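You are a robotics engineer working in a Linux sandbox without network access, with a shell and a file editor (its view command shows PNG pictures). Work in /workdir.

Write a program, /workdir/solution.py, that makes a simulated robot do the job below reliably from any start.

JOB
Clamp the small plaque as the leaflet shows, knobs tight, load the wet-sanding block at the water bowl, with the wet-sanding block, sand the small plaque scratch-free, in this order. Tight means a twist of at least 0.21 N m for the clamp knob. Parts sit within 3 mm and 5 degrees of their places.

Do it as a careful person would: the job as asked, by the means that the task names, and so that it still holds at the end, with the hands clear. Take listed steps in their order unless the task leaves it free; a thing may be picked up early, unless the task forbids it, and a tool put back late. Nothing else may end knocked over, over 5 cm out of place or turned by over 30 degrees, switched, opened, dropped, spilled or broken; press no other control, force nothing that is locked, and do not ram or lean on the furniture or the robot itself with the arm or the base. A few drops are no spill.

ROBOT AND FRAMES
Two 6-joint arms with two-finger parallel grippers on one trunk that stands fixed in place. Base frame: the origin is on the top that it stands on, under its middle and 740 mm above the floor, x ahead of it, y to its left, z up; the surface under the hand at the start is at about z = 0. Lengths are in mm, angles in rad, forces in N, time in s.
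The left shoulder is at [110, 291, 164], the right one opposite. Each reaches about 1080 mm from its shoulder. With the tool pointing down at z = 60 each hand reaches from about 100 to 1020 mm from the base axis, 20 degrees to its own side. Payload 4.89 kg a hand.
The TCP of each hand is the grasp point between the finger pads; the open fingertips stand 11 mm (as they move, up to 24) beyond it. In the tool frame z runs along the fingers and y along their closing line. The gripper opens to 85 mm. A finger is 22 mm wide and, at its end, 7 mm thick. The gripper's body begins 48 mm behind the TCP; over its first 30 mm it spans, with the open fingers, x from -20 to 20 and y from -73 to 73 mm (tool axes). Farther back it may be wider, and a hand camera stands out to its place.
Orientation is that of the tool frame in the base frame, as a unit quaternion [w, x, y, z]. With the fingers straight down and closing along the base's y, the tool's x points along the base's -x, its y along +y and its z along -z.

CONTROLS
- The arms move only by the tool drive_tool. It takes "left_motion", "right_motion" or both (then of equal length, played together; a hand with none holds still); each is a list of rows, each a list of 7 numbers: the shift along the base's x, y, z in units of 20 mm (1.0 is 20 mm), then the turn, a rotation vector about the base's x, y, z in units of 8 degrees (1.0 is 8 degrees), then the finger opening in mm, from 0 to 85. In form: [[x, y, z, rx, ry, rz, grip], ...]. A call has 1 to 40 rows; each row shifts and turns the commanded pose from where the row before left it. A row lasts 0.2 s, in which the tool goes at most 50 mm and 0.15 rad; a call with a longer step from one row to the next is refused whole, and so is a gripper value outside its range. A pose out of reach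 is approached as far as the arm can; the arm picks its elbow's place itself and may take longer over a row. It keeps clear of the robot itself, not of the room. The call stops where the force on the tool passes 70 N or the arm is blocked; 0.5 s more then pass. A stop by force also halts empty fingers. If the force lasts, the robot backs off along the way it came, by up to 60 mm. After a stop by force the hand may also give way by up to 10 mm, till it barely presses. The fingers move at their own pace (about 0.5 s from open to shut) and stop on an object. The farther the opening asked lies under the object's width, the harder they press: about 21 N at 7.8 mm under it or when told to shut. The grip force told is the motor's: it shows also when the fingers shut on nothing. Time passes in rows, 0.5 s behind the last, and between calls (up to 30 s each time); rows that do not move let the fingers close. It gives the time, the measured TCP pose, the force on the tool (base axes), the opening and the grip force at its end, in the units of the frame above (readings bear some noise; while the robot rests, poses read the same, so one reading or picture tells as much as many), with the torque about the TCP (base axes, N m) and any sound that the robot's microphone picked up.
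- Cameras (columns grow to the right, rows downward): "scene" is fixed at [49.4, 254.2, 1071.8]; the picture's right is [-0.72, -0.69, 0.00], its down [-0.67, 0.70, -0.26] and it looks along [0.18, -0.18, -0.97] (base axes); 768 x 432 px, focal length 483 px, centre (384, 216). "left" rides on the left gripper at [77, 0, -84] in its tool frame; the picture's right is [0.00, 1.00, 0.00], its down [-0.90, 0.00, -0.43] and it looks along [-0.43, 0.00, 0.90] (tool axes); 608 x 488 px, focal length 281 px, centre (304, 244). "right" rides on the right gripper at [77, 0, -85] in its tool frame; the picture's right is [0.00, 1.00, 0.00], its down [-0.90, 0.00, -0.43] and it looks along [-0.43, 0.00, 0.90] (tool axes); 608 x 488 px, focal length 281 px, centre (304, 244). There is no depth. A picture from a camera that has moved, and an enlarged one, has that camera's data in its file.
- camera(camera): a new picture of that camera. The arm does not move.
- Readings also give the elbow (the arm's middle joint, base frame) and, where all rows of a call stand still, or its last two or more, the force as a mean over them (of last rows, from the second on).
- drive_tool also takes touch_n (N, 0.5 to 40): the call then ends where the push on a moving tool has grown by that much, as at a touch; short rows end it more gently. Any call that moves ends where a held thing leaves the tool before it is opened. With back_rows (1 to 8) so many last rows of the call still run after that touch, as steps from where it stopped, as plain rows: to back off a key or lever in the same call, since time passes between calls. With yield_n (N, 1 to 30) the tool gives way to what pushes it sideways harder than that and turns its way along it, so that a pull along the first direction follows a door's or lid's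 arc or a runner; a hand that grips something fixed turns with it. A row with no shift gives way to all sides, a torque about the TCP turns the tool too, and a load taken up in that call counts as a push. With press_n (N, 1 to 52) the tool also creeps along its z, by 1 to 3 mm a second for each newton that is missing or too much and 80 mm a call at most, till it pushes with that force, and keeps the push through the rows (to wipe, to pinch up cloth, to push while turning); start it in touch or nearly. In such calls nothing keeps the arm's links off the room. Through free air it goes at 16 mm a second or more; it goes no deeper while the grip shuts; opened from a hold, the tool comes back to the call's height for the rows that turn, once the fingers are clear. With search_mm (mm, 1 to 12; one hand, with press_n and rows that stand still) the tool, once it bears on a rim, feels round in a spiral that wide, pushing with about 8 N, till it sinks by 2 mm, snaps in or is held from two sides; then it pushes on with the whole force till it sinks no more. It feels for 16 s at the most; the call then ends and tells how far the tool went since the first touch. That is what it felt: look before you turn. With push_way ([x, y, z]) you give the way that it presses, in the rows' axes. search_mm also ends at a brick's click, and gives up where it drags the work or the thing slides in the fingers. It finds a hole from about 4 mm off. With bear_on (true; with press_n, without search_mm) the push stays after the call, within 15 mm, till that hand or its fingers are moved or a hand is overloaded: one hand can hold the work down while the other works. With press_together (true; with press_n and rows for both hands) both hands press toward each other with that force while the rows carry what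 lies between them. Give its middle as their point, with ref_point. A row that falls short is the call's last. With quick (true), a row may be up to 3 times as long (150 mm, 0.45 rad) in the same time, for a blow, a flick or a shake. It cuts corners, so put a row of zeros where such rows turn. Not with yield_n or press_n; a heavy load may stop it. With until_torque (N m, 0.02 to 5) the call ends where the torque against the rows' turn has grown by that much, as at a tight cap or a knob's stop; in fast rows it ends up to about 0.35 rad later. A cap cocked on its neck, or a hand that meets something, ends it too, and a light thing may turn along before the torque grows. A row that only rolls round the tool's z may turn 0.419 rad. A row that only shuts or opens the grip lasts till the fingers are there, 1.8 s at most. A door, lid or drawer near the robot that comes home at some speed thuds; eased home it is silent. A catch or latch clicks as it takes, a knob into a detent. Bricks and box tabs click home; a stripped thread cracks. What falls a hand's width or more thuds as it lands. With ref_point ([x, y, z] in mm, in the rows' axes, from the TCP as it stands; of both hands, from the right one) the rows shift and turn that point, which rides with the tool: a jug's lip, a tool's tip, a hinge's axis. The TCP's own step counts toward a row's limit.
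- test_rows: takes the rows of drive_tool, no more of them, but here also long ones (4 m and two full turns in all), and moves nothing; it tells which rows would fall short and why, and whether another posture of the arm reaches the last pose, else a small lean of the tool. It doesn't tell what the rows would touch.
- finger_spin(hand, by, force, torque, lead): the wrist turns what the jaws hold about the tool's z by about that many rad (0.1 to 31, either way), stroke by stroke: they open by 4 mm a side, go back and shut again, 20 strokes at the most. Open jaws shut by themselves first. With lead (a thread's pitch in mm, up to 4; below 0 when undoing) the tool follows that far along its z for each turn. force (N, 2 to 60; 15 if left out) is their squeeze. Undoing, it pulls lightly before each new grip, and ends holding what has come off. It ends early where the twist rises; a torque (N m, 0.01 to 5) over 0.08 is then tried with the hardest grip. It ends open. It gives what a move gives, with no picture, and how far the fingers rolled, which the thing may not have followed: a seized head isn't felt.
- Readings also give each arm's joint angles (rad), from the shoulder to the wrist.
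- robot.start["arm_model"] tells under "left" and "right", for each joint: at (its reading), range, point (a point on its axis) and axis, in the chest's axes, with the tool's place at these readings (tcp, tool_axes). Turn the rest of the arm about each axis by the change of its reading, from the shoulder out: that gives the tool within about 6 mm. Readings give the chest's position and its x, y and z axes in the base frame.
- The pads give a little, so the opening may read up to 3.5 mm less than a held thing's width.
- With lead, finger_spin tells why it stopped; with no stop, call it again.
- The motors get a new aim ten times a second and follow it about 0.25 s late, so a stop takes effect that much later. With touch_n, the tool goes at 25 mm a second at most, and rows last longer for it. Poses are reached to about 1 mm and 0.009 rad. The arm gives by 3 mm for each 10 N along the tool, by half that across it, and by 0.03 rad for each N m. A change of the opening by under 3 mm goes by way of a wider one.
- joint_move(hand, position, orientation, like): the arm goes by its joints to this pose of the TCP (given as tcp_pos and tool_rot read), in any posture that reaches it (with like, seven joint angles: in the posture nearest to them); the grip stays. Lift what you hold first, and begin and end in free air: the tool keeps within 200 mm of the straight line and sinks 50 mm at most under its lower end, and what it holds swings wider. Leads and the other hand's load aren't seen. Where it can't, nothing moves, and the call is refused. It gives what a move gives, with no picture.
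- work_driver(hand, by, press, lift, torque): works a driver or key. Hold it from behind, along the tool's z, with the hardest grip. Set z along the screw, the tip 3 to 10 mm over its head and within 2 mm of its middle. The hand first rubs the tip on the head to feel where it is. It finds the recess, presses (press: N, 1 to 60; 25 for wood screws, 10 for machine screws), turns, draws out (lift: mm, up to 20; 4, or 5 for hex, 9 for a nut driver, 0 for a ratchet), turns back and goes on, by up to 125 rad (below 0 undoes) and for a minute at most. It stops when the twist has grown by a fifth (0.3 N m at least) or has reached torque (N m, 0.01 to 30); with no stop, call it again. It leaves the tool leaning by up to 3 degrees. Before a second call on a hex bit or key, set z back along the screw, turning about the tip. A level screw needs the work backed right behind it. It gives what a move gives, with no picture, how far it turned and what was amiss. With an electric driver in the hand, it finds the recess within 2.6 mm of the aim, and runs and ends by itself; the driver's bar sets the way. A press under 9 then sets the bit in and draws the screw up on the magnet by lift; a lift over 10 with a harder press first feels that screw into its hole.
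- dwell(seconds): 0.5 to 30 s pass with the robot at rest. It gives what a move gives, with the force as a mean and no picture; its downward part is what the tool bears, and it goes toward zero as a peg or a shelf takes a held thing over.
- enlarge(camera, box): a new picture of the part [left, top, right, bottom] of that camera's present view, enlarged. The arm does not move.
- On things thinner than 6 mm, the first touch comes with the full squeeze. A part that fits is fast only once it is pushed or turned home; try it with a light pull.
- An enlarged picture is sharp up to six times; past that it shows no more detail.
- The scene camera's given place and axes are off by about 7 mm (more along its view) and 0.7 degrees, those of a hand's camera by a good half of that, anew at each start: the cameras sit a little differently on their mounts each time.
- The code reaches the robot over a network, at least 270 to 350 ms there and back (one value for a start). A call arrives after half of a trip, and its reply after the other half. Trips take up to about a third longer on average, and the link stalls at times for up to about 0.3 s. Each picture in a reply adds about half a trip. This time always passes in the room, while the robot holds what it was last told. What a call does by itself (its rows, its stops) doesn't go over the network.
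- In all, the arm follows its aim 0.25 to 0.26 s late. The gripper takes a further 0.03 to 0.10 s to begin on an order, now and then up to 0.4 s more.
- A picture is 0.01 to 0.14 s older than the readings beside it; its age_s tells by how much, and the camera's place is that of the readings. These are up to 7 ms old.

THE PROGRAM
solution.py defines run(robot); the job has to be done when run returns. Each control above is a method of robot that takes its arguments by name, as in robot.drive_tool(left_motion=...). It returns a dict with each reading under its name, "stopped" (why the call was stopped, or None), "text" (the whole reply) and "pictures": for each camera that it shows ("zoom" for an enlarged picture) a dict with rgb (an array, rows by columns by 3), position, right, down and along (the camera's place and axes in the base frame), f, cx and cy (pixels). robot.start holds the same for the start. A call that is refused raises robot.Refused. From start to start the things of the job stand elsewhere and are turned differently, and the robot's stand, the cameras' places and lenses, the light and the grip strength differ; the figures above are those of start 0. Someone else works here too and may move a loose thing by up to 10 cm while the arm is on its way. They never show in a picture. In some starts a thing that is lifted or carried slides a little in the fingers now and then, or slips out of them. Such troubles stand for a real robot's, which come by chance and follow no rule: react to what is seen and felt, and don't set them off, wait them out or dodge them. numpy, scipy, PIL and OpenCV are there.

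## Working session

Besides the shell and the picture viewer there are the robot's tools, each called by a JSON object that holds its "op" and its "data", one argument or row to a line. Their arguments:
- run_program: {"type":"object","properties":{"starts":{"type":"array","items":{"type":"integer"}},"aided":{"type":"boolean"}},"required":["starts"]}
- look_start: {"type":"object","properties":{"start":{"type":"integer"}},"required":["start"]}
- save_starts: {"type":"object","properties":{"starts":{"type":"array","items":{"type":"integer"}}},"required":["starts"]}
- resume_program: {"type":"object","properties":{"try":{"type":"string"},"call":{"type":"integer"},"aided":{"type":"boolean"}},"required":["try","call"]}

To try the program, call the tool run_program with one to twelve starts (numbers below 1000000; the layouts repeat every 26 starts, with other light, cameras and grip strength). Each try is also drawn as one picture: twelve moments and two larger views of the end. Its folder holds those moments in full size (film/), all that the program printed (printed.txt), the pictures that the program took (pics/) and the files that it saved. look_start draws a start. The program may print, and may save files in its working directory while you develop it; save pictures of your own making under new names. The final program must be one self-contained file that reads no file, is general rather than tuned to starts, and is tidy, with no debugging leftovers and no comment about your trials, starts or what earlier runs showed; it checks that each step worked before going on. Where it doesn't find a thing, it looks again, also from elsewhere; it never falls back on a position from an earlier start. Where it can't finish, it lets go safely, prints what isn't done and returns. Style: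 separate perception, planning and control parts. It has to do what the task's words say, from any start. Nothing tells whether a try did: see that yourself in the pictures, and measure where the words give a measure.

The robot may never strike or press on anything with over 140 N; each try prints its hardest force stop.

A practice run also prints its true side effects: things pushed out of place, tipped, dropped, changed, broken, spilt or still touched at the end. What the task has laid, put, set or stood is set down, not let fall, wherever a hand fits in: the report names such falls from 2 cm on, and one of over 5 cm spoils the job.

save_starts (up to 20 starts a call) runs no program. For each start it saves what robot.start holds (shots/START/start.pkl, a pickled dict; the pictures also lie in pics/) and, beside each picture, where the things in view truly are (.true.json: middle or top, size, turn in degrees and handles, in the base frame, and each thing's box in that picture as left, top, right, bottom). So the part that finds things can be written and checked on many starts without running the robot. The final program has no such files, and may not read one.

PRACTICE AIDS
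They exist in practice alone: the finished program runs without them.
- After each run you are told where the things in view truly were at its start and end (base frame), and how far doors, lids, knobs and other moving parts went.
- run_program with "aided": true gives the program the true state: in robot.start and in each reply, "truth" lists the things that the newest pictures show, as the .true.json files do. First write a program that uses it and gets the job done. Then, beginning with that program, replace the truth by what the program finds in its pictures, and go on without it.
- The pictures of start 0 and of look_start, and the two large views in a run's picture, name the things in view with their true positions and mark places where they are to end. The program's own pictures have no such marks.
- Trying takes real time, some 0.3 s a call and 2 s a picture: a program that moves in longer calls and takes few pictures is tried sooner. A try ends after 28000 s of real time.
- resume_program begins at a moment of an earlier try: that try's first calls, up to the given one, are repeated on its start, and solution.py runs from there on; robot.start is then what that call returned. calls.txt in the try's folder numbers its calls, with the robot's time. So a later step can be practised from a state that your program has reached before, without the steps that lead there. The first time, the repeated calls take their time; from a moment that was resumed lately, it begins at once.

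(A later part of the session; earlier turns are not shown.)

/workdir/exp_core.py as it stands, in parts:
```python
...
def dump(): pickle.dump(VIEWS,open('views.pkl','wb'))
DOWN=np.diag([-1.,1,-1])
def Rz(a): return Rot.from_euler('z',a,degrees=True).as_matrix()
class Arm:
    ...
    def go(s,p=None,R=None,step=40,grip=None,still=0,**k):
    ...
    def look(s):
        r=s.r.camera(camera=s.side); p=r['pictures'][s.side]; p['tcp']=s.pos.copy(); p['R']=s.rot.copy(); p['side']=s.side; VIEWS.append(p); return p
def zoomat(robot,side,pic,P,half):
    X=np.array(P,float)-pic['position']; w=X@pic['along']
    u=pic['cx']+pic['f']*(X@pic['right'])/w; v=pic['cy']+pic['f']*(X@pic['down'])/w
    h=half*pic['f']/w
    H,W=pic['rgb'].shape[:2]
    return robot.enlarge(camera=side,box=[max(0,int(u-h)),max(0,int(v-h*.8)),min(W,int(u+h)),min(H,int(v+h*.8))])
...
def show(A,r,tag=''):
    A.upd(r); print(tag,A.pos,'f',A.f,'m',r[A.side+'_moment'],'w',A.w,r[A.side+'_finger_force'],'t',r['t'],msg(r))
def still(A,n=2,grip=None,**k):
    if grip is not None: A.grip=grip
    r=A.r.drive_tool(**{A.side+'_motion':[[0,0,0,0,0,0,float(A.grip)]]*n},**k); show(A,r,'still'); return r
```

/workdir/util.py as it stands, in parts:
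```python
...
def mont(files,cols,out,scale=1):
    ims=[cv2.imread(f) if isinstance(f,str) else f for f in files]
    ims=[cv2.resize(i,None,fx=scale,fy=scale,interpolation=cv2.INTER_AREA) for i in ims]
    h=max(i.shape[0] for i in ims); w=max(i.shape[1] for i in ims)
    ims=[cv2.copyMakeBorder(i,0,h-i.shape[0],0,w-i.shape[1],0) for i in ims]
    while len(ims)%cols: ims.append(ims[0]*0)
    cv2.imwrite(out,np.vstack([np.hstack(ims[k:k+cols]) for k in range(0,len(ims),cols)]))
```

View /workdir/v/a.png

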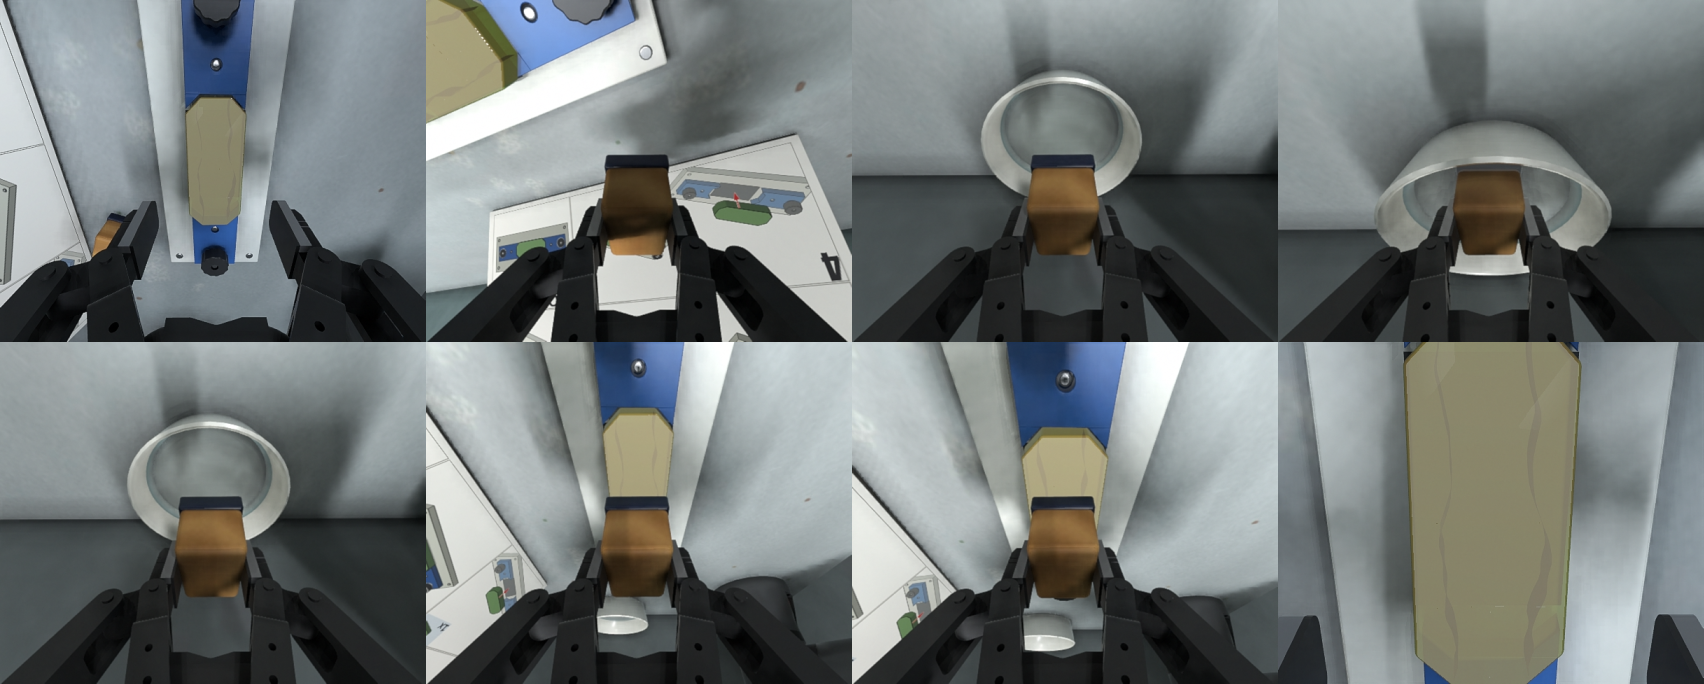

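```bash
cd /workdir; ls; ls runs; cat exp_core.py; cat util.py; echo ------; cat solution.py | tail -120
```

```text
cal0.npy
cal1.npy
exp_core.py
meas.py
meas2.py
meas3.py
pics
runs
shots
solution.py
start0
util.py
v
003_start7
004_start0
005_start0
006_start0
007_start0
008_start0
009_start0
010_start0
011_start0
012_start0
013_start0
014_start0
import numpy as np, pickle
from scipy.spatial.transform import Rotation as Rot
def qR(q): return Rot.from_quat([q[1],q[2],q[3],q[0]]).as_matrix()
VIEWS=[]; VERB=False
def dump(): pickle.dump(VIEWS,open('views.pkl','wb'))
DOWN=np.diag([-1.,1,-1])
def Rz(a): return Rot.from_euler('z',a,degrees=True).as_matrix()
class Arm:
    def __init__(s,robot,side):
        s.r=robot; s.side=side; s.grip=85; s.upd(robot.start); s.p=s.pos.copy(); s.R=s.rot.copy()
    def upd(s,r):
        s.last=r
        s.pos=np.array(r[s.side+'_tcp_pos']); s.rot=qR(r[s.side+'_tool_rot'])
        s.f=np.array(r[s.side+'_wrist_force']); s.w=r[s.side+'_width']
    def rows(s,p,R,step=40,grip=None):
        d=np.array(p,float)-s.p; rv=Rot.from_matrix(R@s.R.T).as_rotvec()
        n=int(max(1,np.ceil(np.linalg.norm(d)/step),np.ceil(np.linalg.norm(rv)/0.14)))
        return [[*map(float,d/n/20),*map(float,np.degrees(rv)/n/8),float(s.grip)]]*n
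    def go(s,p=None,R=None,step=40,grip=None,still=0,**k):
        if grip is not None: s.grip=grip
        p=s.p if p is None else np.array(p,float); R=s.R if R is None else R
        s.p=s.pos.copy(); s.R=s.rot.copy()
        rows=s.rows(p,R,step)+[[0,0,0,0,0,0,float(s.grip)]]*still
        r=s.r.drive_tool(**{s.side+'_motion':rows},**k)
        s.upd(r); s.p=p; s.R=R
        if r['stopped'] or k or VERB: print(s.side,'go',np.round(p,1),'->',s.pos,'f',s.f,'w',s.w,'rot',np.round(np.degrees(Rot.from_matrix(s.rot@R.T).as_rotvec()),2),'t',r['t'])
        if r['stopped'] or k: print('    ',msg(r))
        return r
    def look(s):
        r=s.r.camera(camera=s.side); p=r['pictures'][s.side]; p['tcp']=s.pos.copy(); p['R']=s.rot.copy(); p['side']=s.side; VIEWS.append(p); return p
def zoomat(robot,side,pic,P,half):
    X=np.array(P,float)-pic['position']; w=X@pic['along']
    u=pic['cx']+pic['f']*(X@pic['right'])/w; v=pic['cy']+pic['f']*(X@pic['down'])/w
    h=half*pic['f']/w
    H,W=pic['rgb'].shape[:2]
    return robot.enlarge(camera=side,box=[max(0,int(u-h)),max(0,int(v-h*.8)),min(W,int(u+h)),min(H,int(v+h*.8))])
def msg(r): return ' | '.join(l for l in r['text'].split('\n') if not l.startswith(('left_','right_','chest','t:')) and 'joints allow' not in l)
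def settle(A,p,R,tol=.45):
    for i in range(8):
        A.go(p,R)
        if np.linalg.norm(A.pos[:2]-np.array(p)[:2])<tol: break
def show(A,r,tag=''):
    A.upd(r); print(tag,A.pos,'f',A.f,'m',r[A.side+'_moment'],'w',A.w,r[A.side+'_finger_force'],'t',r['t'],msg(r))
def still(A,n=2,grip=None,**k):
    if grip is not None: A.grip=grip
    r=A.r.drive_tool(**{A.side+'_motion':[[0,0,0,0,0,0,float(A.grip)]]*n},**k); show(A,r,'still'); return r
import pickle,json,cv2,numpy as np,glob,os
def load(s): return pickle.load(open(f'/workdir/shots/{s}/start.pkl','rb'))
def truth(s):
    out={}
    for c in ('scene','left','right'):
        p=f'/workdir/shots/{s}/pics/000_{c}.true.json'
        if os.path.exists(p):
            for t in json.load(open(p))['things']: out[(t['name'],tuple(t['centre']))]=t
    return list(out.values())
def pic(path):
    path=path.replace('.png','').replace('.json','')
    d=json.load(open(path+'.json'))
    for k in ('position','right','down','along'): d[k]=np.array(d[k],float)
    d['rgb']=cv2.imread(path+'.png')[:,:,::-1].copy()
    return d
def ray(p,u,v): return p['along']+p['right']*(u-p['cx'])/p['f']+p['down']*(v-p['cy'])/p['f']
def onz(p,u,v,z=0):
    d=ray(p,u,v); return p['position']+d*(z-p['position'][2])/d[2]
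def proj(p,X):
    X=np.asarray(X,float)-p['position']; w=X@p['along']
    return np.stack([p['cx']+p['f']*(X@p['right'])/w,p['cy']+p['f']*(X@p['down'])/w],-1)
def mont(files,cols,out,scale=1):
    ims=[cv2.imread(f) if isinstance(f,str) else f for f in files]
    ims=[cv2.resize(i,None,fx=scale,fy=scale,interpolation=cv2.INTER_AREA) for i in ims]
    h=max(i.shape[0] for i in ims); w=max(i.shape[1] for i in ims)
    ims=[cv2.copyMakeBorder(i,0,h-i.shape[0],0,w-i.shape[1],0) for i in ims]
    while len(ims)%cols: ims.append(ims[0]*0)
    cv2.imwrite(out,np.vstack([np.hstack(ims[k:k+cols]) for k in range(0,len(ims),cols)]))
------
import numpy as np, pickle
from scipy.spatial.transform import Rotation as Rot
def qR(q): return Rot.from_quat([q[1],q[2],q[3],q[0]]).as_matrix()
VIEWS=[]; VERB=False
def dump(): pickle.dump(VIEWS,open('views.pkl','wb'))
DOWN=np.diag([-1.,1,-1])
def Rz(a): return Rot.from_euler('z',a,degrees=True).as_matrix()
class Arm:
    def __init__(s,robot,side):
        s.r=robot; s.side=side; s.grip=85; s.upd(robot.start); s.p=s.pos.copy(); s.R=s.rot.copy()
    def upd(s,r):
        s.last=r
        s.pos=np.array(r[s.side+'_tcp_pos']); s.rot=qR(r[s.side+'_tool_rot'])
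        s.f=np.array(r[s.side+'_wrist_force']); s.w=r[s.side+'_width']
    def rows(s,p,R,step=40,grip=None):
        d=np.array(p,float)-s.p; rv=Rot.from_matrix(R@s.R.T).as_rotvec()
        n=int(max(1,np.ceil(np.linalg.norm(d)/step),np.ceil(np.linalg.norm(rv)/0.14)))
        return [[*map(float,d/n/20),*map(float,np.degrees(rv)/n/8),float(s.grip)]]*n
    def go(s,p=None,R=None,step=40,grip=None,still=0,**k):
        if grip is not None: s.grip=grip
        p=s.p if p is None else np.array(p,float); R=s.R if R is None else R
        s.p=s.pos.copy(); s.R=s.rot.copy()
        rows=s.rows(p,R,step)+[[0,0,0,0,0,0,float(s.grip)]]*still
        r=s.r.drive_tool(**{s.side+'_motion':rows},**k)
        s.upd(r); s.p=p; s.R=R
        if r['stopped'] or k or VERB: print(s.side,'go',np.round(p,1),'->',s.pos,'f',s.f,'w',s.w,'rot',np.round(np.degrees(Rot.from_matrix(s.rot@R.T).as_rotvec()),2),'t',r['t'])
        if r['stopped'] or k: print('    ',msg(r))
        return r
    def look(s):
        r=s.r.camera(camera=s.side); p=r['pictures'][s.side]; p['tcp']=s.pos.copy(); p['R']=s.rot.copy(); p['side']=s.side; VIEWS.append(p); return p
def zoomat(robot,side,pic,P,half):
    X=np.array(P,float)-pic['position']; w=X@pic['along']
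    u=pic['cx']+pic['f']*(X@pic['right'])/w; v=pic['cy']+pic['f']*(X@pic['down'])/w
    h=half*pic['f']/w
    H,W=pic['rgb'].shape[:2]
    return robot.enlarge(camera=side,box=[max(0,int(u-h)),max(0,int(v-h*.8)),min(W,int(u+h)),min(H,int(v+h*.8))])
def msg(r): return ' | '.join(l for l in r['text'].split('\n') if not l.startswith(('left_','right_','chest','t:')) and 'joints allow' not in l)
def settle(A,p,R,tol=.45):
    for i in range(8):
        A.go(p,R)
        if np.linalg.norm(A.pos[:2]-np.array(p)[:2])<tol: break
def show(A,r,tag=''):
    A.upd(r); print(tag,A.pos,'f',A.f,'m',r[A.side+'_moment'],'w',A.w,r[A.side+'_finger_force'],'t',r['t'],msg(r))
def still(A,n=2,grip=None,**k):
    if grip is not None: A.grip=grip
    r=A.r.drive_tool(**{A.side+'_motion':[[0,0,0,0,0,0,float(A.grip)]]*n},**k); show(A,r,'still'); return r
Ry=lambda a:Rot.from_euler('y',a,degrees=True).as_matrix()
def run(robot):
    global VERB
    robot.start=robot.dwell(seconds=.5)
    L=Arm(robot,'left'); R=Arm(robot,'right')
    J=np.array([295.1,104.8])
    L.go([400,390,420])
    c=np.array([282,331.]); 
    R.go([*c,120],Rz(44)@DOWN,grip=72); settle(R,[*c,50],Rz(44)@DOWN,.8); R.go([*c,25],step=5); g=R.pos.copy(); still(R,1,0)
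    if R.w<45: return
    R.go([*c,105]); R.go([*J,105],Rz(90)@DOWN); settle(R,[*J,g[2]+33],Rz(90)@DOWN,.8)
    R.go([*J,g[2]+10],step=2,touch_n=4); still(R,3,press_n=8,search_mm=3)
    still(R,1,70); R.go([*J,120]); p=R.look(); zoomat(robot,'right',p,[*J,34],70)
    R.go([300,-250,250],DOWN)
    VERB=True
    L.go([380,330,200])
    c=np.array([406,215.]); S=Rz(-21)@Ry(-20)@DOWN; c=c-5*np.array([np.cos(-.366),np.sin(-.366)])
    L.go([*c,120],S,grip=60); L.go([*c,80],S); L.go([*c,42],step=8); g=L.pos.copy(); still(L,1,0)
    L.go([*c,120]); L.look()
    S=Rz(90)@Ry(-20)@DOWN
    L.go([360,330,120],S)
    L.go([343,480,120],S,touch_n=10); L.look()
    if L.pos[1]<470: return
    L.go([343,480,80]); L.go([343,480,35],step=4,touch_n=3); still(L,5); L.look()
    L.go([343,480,120]); L.look()
    L.go([*J,120],S); L.look()
    L.go([*J,g[2]+42]); L.go([*J,g[2]+25],step=2,touch_n=3); L.look()
    dump()
```

View /workdir/start0/pics/000_scene.png

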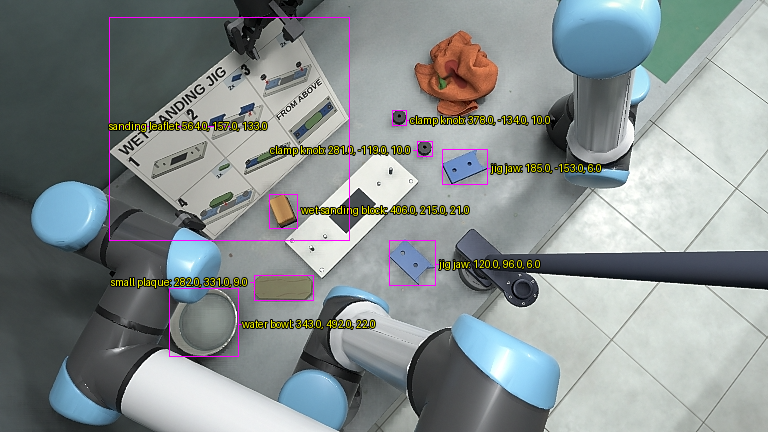

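```bash
cd /workdir; sed -n 84,135p runs/013_start0/calls.txt | cut -c1-170; echo; sed -n 84,135p runs/014_start0/calls.txt | cut -c1-170; cat runs/014_start0/printed.txt | cut -c1-260 | tail -50; ls runs/014_start0 runs/014_start0/pics
```

```text
84 453.1 s camera
85 455.4 s drive_tool
86 456.7 s dwell
87 458.5 s drive_tool
88 461.7 s drive_tool
89 463.0 s drive_tool
90 464.0 s drive_tool
91 465.9 s drive_tool
92 467.6 s drive_tool
93 468.9 s drive_tool
94 469.2 s camera
95 471.6 s drive_tool
96 472.8 s drive_tool
97 473.9 s drive_tool
98 474.9 s drive_tool
99 476.0 s drive_tool
100 477.0 s drive_tool
101 478.1 s drive_tool
102 478.4 s camera
103 481.6 s drive_tool
104 487.9 s drive_tool
105 488.2 s camera
106 489.6 s drive_tool
107 490.9 s drive_tool
108 491.2 s camera
109 491.7 s enlarge
110 495.1 s drive_tool
111 497.2 s drive_tool
112 498.8 s drive_tool
113 499.9 s drive_tool
114 501.7 s drive_tool
115 503.0 s drive_tool
116 504.2 s drive_tool
117 504.6 s camera
118 507.9 s drive_tool
119 508.3 s camera
120 510.8 s drive_tool
121 513.1 s drive_tool
122 515.0 s drive_tool
123 515.3 s camera
124 515.8 s camera
125 517.2 s drive_tool
126 517.5 s camera
127 521.1 s drive_tool
128 521.4 s camera
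129 522.6 s drive_tool
130 524.8 s drive_tool
131 525.1 s camera

84 443.4 s camera
85 455.4 s drive_tool
86 456.7 s dwell
87 458.4 s drive_tool
88 461.6 s drive_tool
89 462.8 s drive_tool
90 464.7 s drive_tool
91 466.4 s drive_tool
92 467.7 s drive_tool
93 469.9 s drive_tool
94 471.1 s drive_tool
95 472.2 s drive_tool
96 473.2 s drive_tool
97 475.0 s drive_tool
98 477.8 s drive_tool
99 479.1 s drive_tool
100 480.3 s drive_tool
101 480.6 s camera
102 481.2 s enlarge
103 484.6 s drive_tool
104 486.6 s drive_tool
105 488.3 s drive_tool
106 489.3 s drive_tool
107 491.2 s drive_tool
108 492.6 s drive_tool
109 493.9 s drive_tool
110 494.2 s camera
111 498.1 s drive_tool
112 504.9 s drive_tool
113 505.3 s camera
114 506.7 s drive_tool
115 509.6 s drive_tool
116 511.4 s drive_tool
117 511.7 s camera
118 513.2 s drive_tool
119 513.5 s camera
120 516.5 s drive_tool
121 516.9 s camera
122 518.1 s drive_tool
123 519.4 s drive_tool
124 519.7 s camera
still [280.2 329.2  25.7] f [ 0.6 -0.5  3.1] m [0.08, 0.01, -0.01] w 51.8 20.6 t 466.4 
right go [295.1 104.8  35.4] -> [294.7 105.5  54. ] f [ 0.1 -0.7 -1.4] w 51.8 rot [-0.16  0.16 -0.16] t 475.0
     stopped in row 5 (right hand): the force on the tool changed by as much as was asked; the commanded pose now lies on the row's line, as far along as the tool got
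still [295.3 104.1  47.6] f [ 0.2 -0.2  0.5] m [-0.03, -0.02, 0.03] w 51.8 20.7 t 477.8 the right tool went since the first touch: [0.3, -1.2, -5.3] | stopped in row 3 (right hand): it sank and bears again, or is held from two sides; the commanded pose is now 
still [295.3 104.1  47.5] f [ 0.8 -0.1  0. ] m [-0.01, 0.0, -0.01] w 70.1 0.0 t 479.1 
left go [380. 330. 200.] -> [380.1 331.6 203.7] f [0.3 0.6 0.1] w 85.2 rot [0.11 0.11 0.  ] t 486.6
left go [401.3 216.8 120. ] -> [402.3 215.3 117.8] f [ 0.   0.2 -0.2] w 60.4 rot [ 0.18  0.52 -0.05] t 488.3
left go [401.3 216.8  80. ] -> [400.8 217.1  79.8] f [ 0.5  0.4 -0.4] w 60.4 rot [-0.67 -0.26 -0.05] t 489.3
left go [401.3 216.8  42. ] -> [400.4 216.   40.9] f [-0.2  0.1  0.4] w 60.4 rot [ 0.28 -0.2  -0.01] t 491.2
still [400.2 215.7  41.1] f [-0.2  0.9  2.9] m [-0.04, 0.04, 0.0] w 37.8 21.1 t 492.6 
left go [401.3 216.8 120. ] -> [401.7 217.  119.3] f [ 0.1  0.4 -1.1] w 37.8 rot [0.1  0.19 0.07] t 493.9
left go [360. 330. 120.] -> [360.3 330.4 121.2] f [-0.7 -0.3  0.2] w 37.8 rot [-0.05  0.04  0.25] t 498.1
left go [343. 480. 120.] -> [341.8 481.  122.4] f [ 1.2 -0.1 -0.1] w 37.8 rot [ 0.04 -0.    0.  ] t 504.9
     
left go [343. 480.  80.] -> [342.2 480.3  78. ] f [-0.7  0.2 -0.4] w 37.8 rot [ 0.12  0.   -0.49] t 506.7
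left go [343. 480.  35.] -> [345.1 479.2  46.1] f [ 1.6 -0.5  1.1] w 37.8 rot [ 0.04 -0.    0.  ] t 509.6
     stopped in row 10 (left hand): the force on the tool changed by as much as was asked; the commanded pose now lies on the row's line, as far along as the tool got
still [345.1 479.2  46.2] f [-0.5  1.  -0.4] m [0.04, 0.04, -0.01] w 37.8 20.7 t 511.4 
left go [343. 480. 120.] -> [341.3 480.6 118.6] f [ 0.5 -0.4 -0.6] w 37.8 rot [ 0.03 -0.01  0.08] t 513.2
left go [295.1 104.8 120. ] -> [295.9 103.8 120. ] f [ 0.1 -0.4 -0.4] w 37.8 rot [ 0.2 -0.   0. ] t 516.5
left go [295.1 104.8  82.9] -> [296.1 104.5  84.4] f [-0.9 -1.6  4.1] w 37.8 rot [ 0.28 -0.24 -0.04] t 518.1
left go [295.1 104.8  65.9] -> [296.1 104.6  84.3] f [ 1.3 -0.1 -0.1] w 37.8 rot [ 0.12 -0.27  0.12] t 519.4
     stopped in row 2 (left hand): the force on the tool changed by as much as was asked; the commanded pose now lies on the row's line, as far along as the tool got
runs/014_start0:
calls.txt
film
film.png
pics
printed.txt
solution.py
views.pkl

runs/014_start0/pics:
128_right.json
128_right.png
129_zoom.json
129_zoom.png
137_left.json
137_left.png
141_left.json
141_left.png
145_left.json
145_left.png
147_left.json
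147_left.png
149_left.json
149_left.png
152_left.json
152_left.png
```

```bash
cd /workdir; cat exp_core.py > solution.py; cat >> solution.py <<'EOF'
Ry=lambda a:Rot.from_euler('y',a,degrees=True).as_matrix()
def run(robot):
    global VERB
    robot.start=robot.dwell(seconds=.5)
    L=Arm(robot,'left'); R=Arm(robot,'right')
    J=np.array([295.1,104.8])
    R.go([300,-250,250],DOWN)
    L.go([380,330,200])
    c=np.array([406,215.]); S=Rz(-21)@Ry(-20)@DOWN; c=c-5*np.array([np.cos(-.366),np.sin(-.366)])
    L.go([*c,120],S,grip=60); L.go([*c,80],S); L.go([*c,42],step=8); g=L.pos.copy(); still(L,1,0)
    L.go([*c,120])
    S=Rz(90)@Ry(-20)@DOWN
    L.go([360,330,120],S)
    L.go([343,480,120],S)
    L.go([343,480,80]); L.go([343,480,35],step=4,touch_n=3); still(L,5)
    L.go([343,480,120])
    def view():
        L.go([J[0],J[1]+75,130],S); p=L.look(); zoomat(robot,'left',p,[*J,34],75)
    view()
    for k in range(4):
        L.go([J[0],J[1]-5,g[2]+42],S); L.go([J[0],J[1]-5,g[2]+25],step=2,touch_n=3)
        def seg(dx,dy,n): return [[dx/n/20,dy/n/20,0,0,0,0,0.]]*n
        rows=seg(-8,40,4)+seg(0,-80,8)+seg(16,0,2)+seg(0,80,8)+seg(0,-80,8)+seg(-8,40,4)
        r=robot.drive_tool(left_motion=rows,press_n=10,push_way=[0,0,-1]); show(L,r,'sand')
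        L.go([*L.pos[:2],100]); view()
    dump()
EOF
```

```text
(no output)
```

{"op": "resume_program", "data": {
  "try": "runs/013_start0",
  "call": 109,
  "aided": true
}}

```text
start 0: the program ran to its end; ended at 581 s after 45 calls; force stops 0; side effects: sand block is still touched; picture: runs/015_start0/film.png
truly, at the start (base frame, mm): small plaque middle [282.0, 331.0, 9.0], turned 44.0 degrees; jig jaw middle [185.0, -153.0, 6.0], turned 68.0 degrees; jig jaw middle [120.0, 96.0, 6.0], turned 0.0 degrees; clamp knob middle [281.0, -119.0, 10.0], turned 140.0 degrees; clamp knob middle [378.0, -134.0, 10.0], turned 137.0 degrees; wet-sanding block middle [406.0, 215.0, 21.0], turned 159.0 degrees; water bowl middle [343.0, 492.0, 22.0], turned -76.0 degrees; sanding leaflet middle [564.0, 157.0, 133.0], turned -91.0 degrees
truly, at the end (base frame, mm): small plaque middle [295.0, 105.0, 25.0], turned 90.0 degrees; jig jaw middle [294.0, 9.0, 22.0], turned -91.0 degrees; jig jaw middle [295.0, 202.0, 22.0], turned 90.0 degrees; clamp knob middle [295.0, -19.0, 38.0], turned 118.0 degrees; clamp knob middle [295.0, 229.0, 38.0], turned 70.0 degrees; wet-sanding block middle [297.0, 182.0, 107.0], turned -90.0 degrees; water bowl middle [343.0, 492.0, 22.0], turned -76.0 degrees; orange t-shirt middle [353.0, -317.0, 31.0]; sanding leaflet middle [564.0, 157.0, 133.0], turned -91.0 degrees
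still [402.1 216.5  43.6] f [-0.2 -0.3  0.6] m [-0.02, -0.01, -0.04] w 37.9 20.8 t 504.2 stops so far: 1
left go [343. 480.  35.] -> [343.6 481.   48.6] f [-0.6 -0.3  0. ] w 37.9 rot [-0.46  0.    0.  ] t 514.9
     stops so far: 1 | stopped in row 10 (left hand): the force on the tool changed by as much as was asked; the commanded pose now lies on the row's line, as far along as the tool got
still [342.8 480.4  48.8] f [ 0.2  0.2 -0.4] m [0.01, -0.03, 0.0] w 37.9 21.3 t 516.7 stops so far: 1
left go [295.1  99.8  68.4] -> [294.9  99.3  77.8] f [0.1 0.4 1. ] w 37.9 rot [ 0.11  0.09 -0.07] t 525.0
     stops so far: 1 | stopped in row 7 (left hand): the force on the tool changed by as much as was asked; the commanded pose now lies on the row's line, as far along as the tool got
sand [296.2  97.5  77.3] f [-0.2 -2.7 10.4] m [0.05, -0.03, -0.03] w 37.9 20.8 t 532.7 stops so far: 1
left go [295.1  99.8  68.4] -> [295.9  99.9  77.6] f [ 0.5 -0.8  0.8] w 37.9 rot [-0.13  0.01 -0.08] t 539.9
     stops so far: 1 | stopped in row 7 (left hand): the force on the tool changed by as much as was asked; the commanded pose now lies on the row's line, as far along as the tool got
sand [296.6  98.4  77.2] f [-0.2 -1.6 10.2] m [0.01, 0.02, 0.01] w 37.9 20.8 t 547.5 stops so far: 1
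left go [295.1  99.8  68.4] -> [295.6  99.8  77.2] f [ 0.8 -0.6  0.3] w 37.9 rot [-0.13 -0.15 -0.11] t 554.5
     stops so far: 1 | stopped in row 6 (left hand): the force on the tool changed by as much as was asked; the commanded pose now lies on the row's line, as far along as the tool got
sand [297.1  98.4  77. ] f [ 0.7 -0.8 10.2] m [0.04, 0.0, -0.02] w 37.9 20.5 t 562.2 stops so far: 1
left go [295.1  99.8  68.4] -> [295.   99.8  77.3] f [ 1.   0.  -0.3] w 37.9 rot [-0.29 -0.17  0.05] t 569.5
     stops so far: 1 | stopped in row 7 (left hand): the force on the tool changed by as much as was asked; the commanded pose now lies on the row's line, as far along as the tool got
sand [296.2  98.   76.8] f [ 0.2 -2.4 10.9] m [-0.01, -0.01, 0.0] w 37.9 21.0 t 577.1 stops so far: 1
```

```bash
cd /workdir; ls runs/015_start0/pics; python -c "
from util import *
f=sorted(glob.glob('runs/015_start0/pics/*zoom.png'))
mont(f,3,'v/a.png',1.0)
print(cv2.imread(f[0]).shape)
"; grep -o '"truth".*' -r runs/015_start0/printed.txt | head
```

```text
137_zoom.json
137_zoom.png
154_left.json
154_left.png
155_zoom.json
155_zoom.png
162_left.json
162_left.png
163_zoom.json
163_zoom.png
169_left.json
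169_left.png
170_zoom.json
170_zoom.png
177_left.json
177_left.png
178_zoom.json
178_zoom.png
184_left.json
184_left.png
185_zoom.json
185_zoom.png
(488, 608, 3)
```

View /workdir/v/a.png

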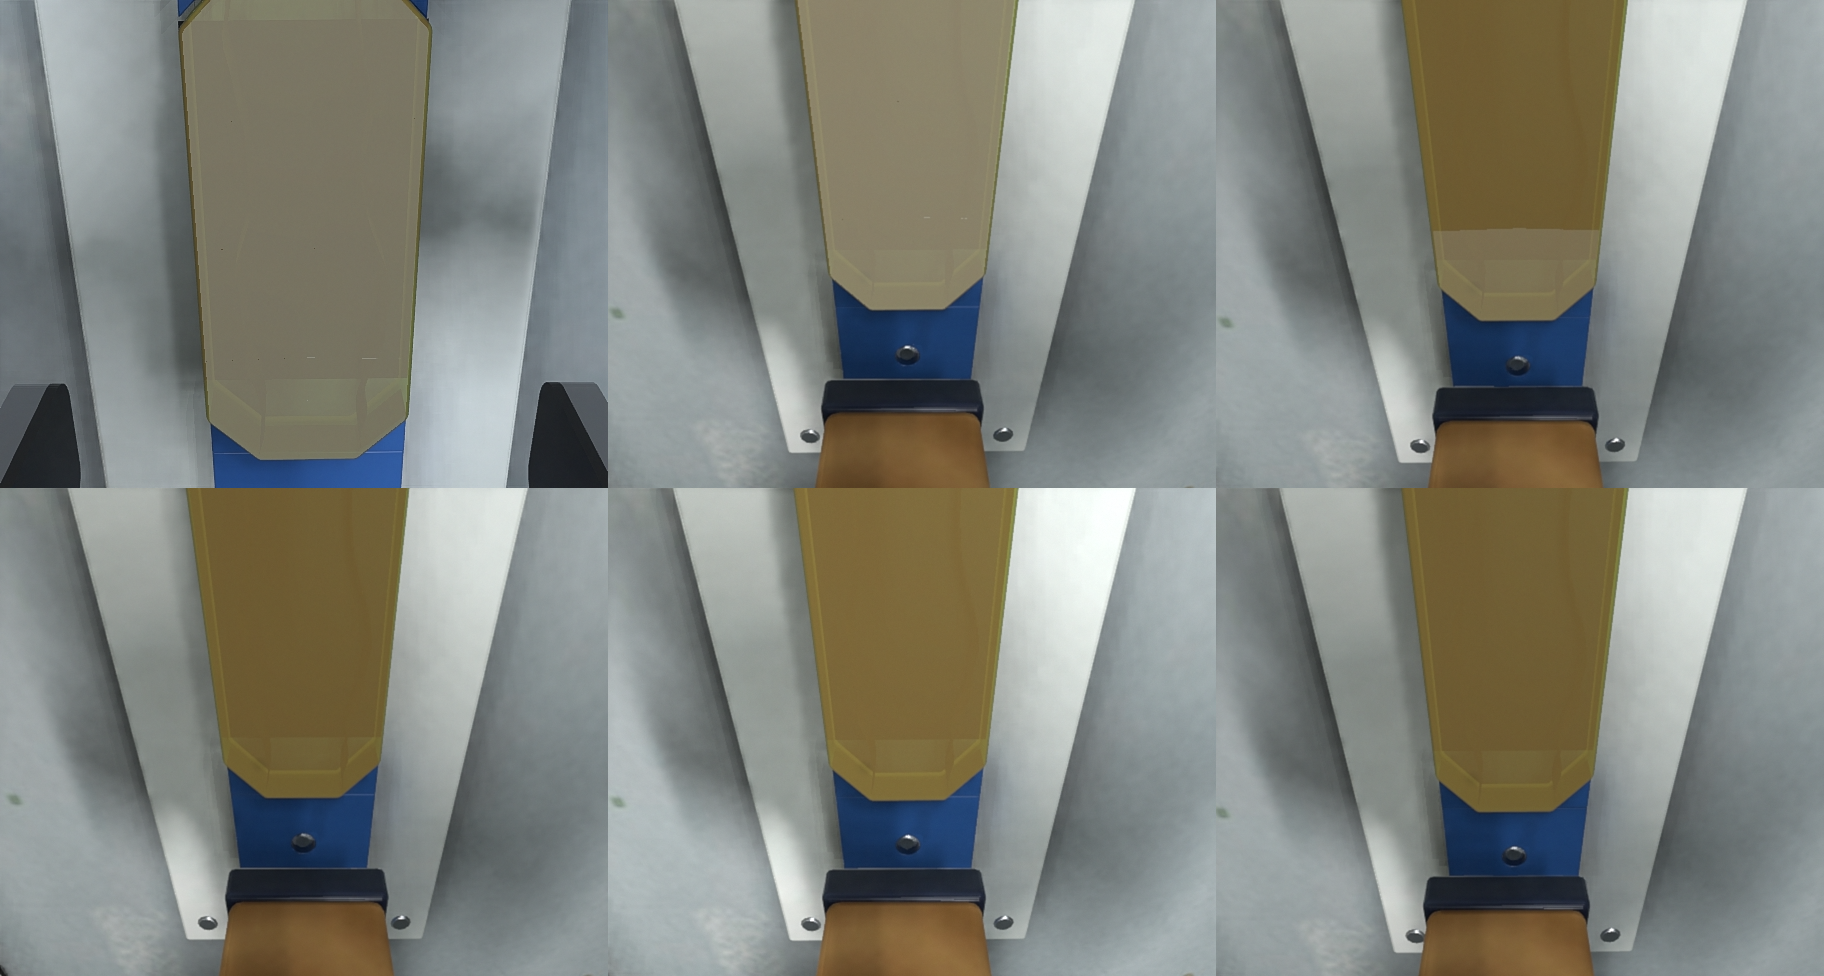

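```bash
cd /workdir; python -c "
from util import *
f=sorted(glob.glob('runs/015_start0/pics/*left.png'))
mont(f,3,'v/a.png',1.0)
"; cat runs/015_start0/calls.txt | tail -5
```

```text
150 577.1 s drive_tool
151 578.2 s drive_tool
152 579.6 s drive_tool
153 580.0 s camera
154 580.5 s enlarge
```

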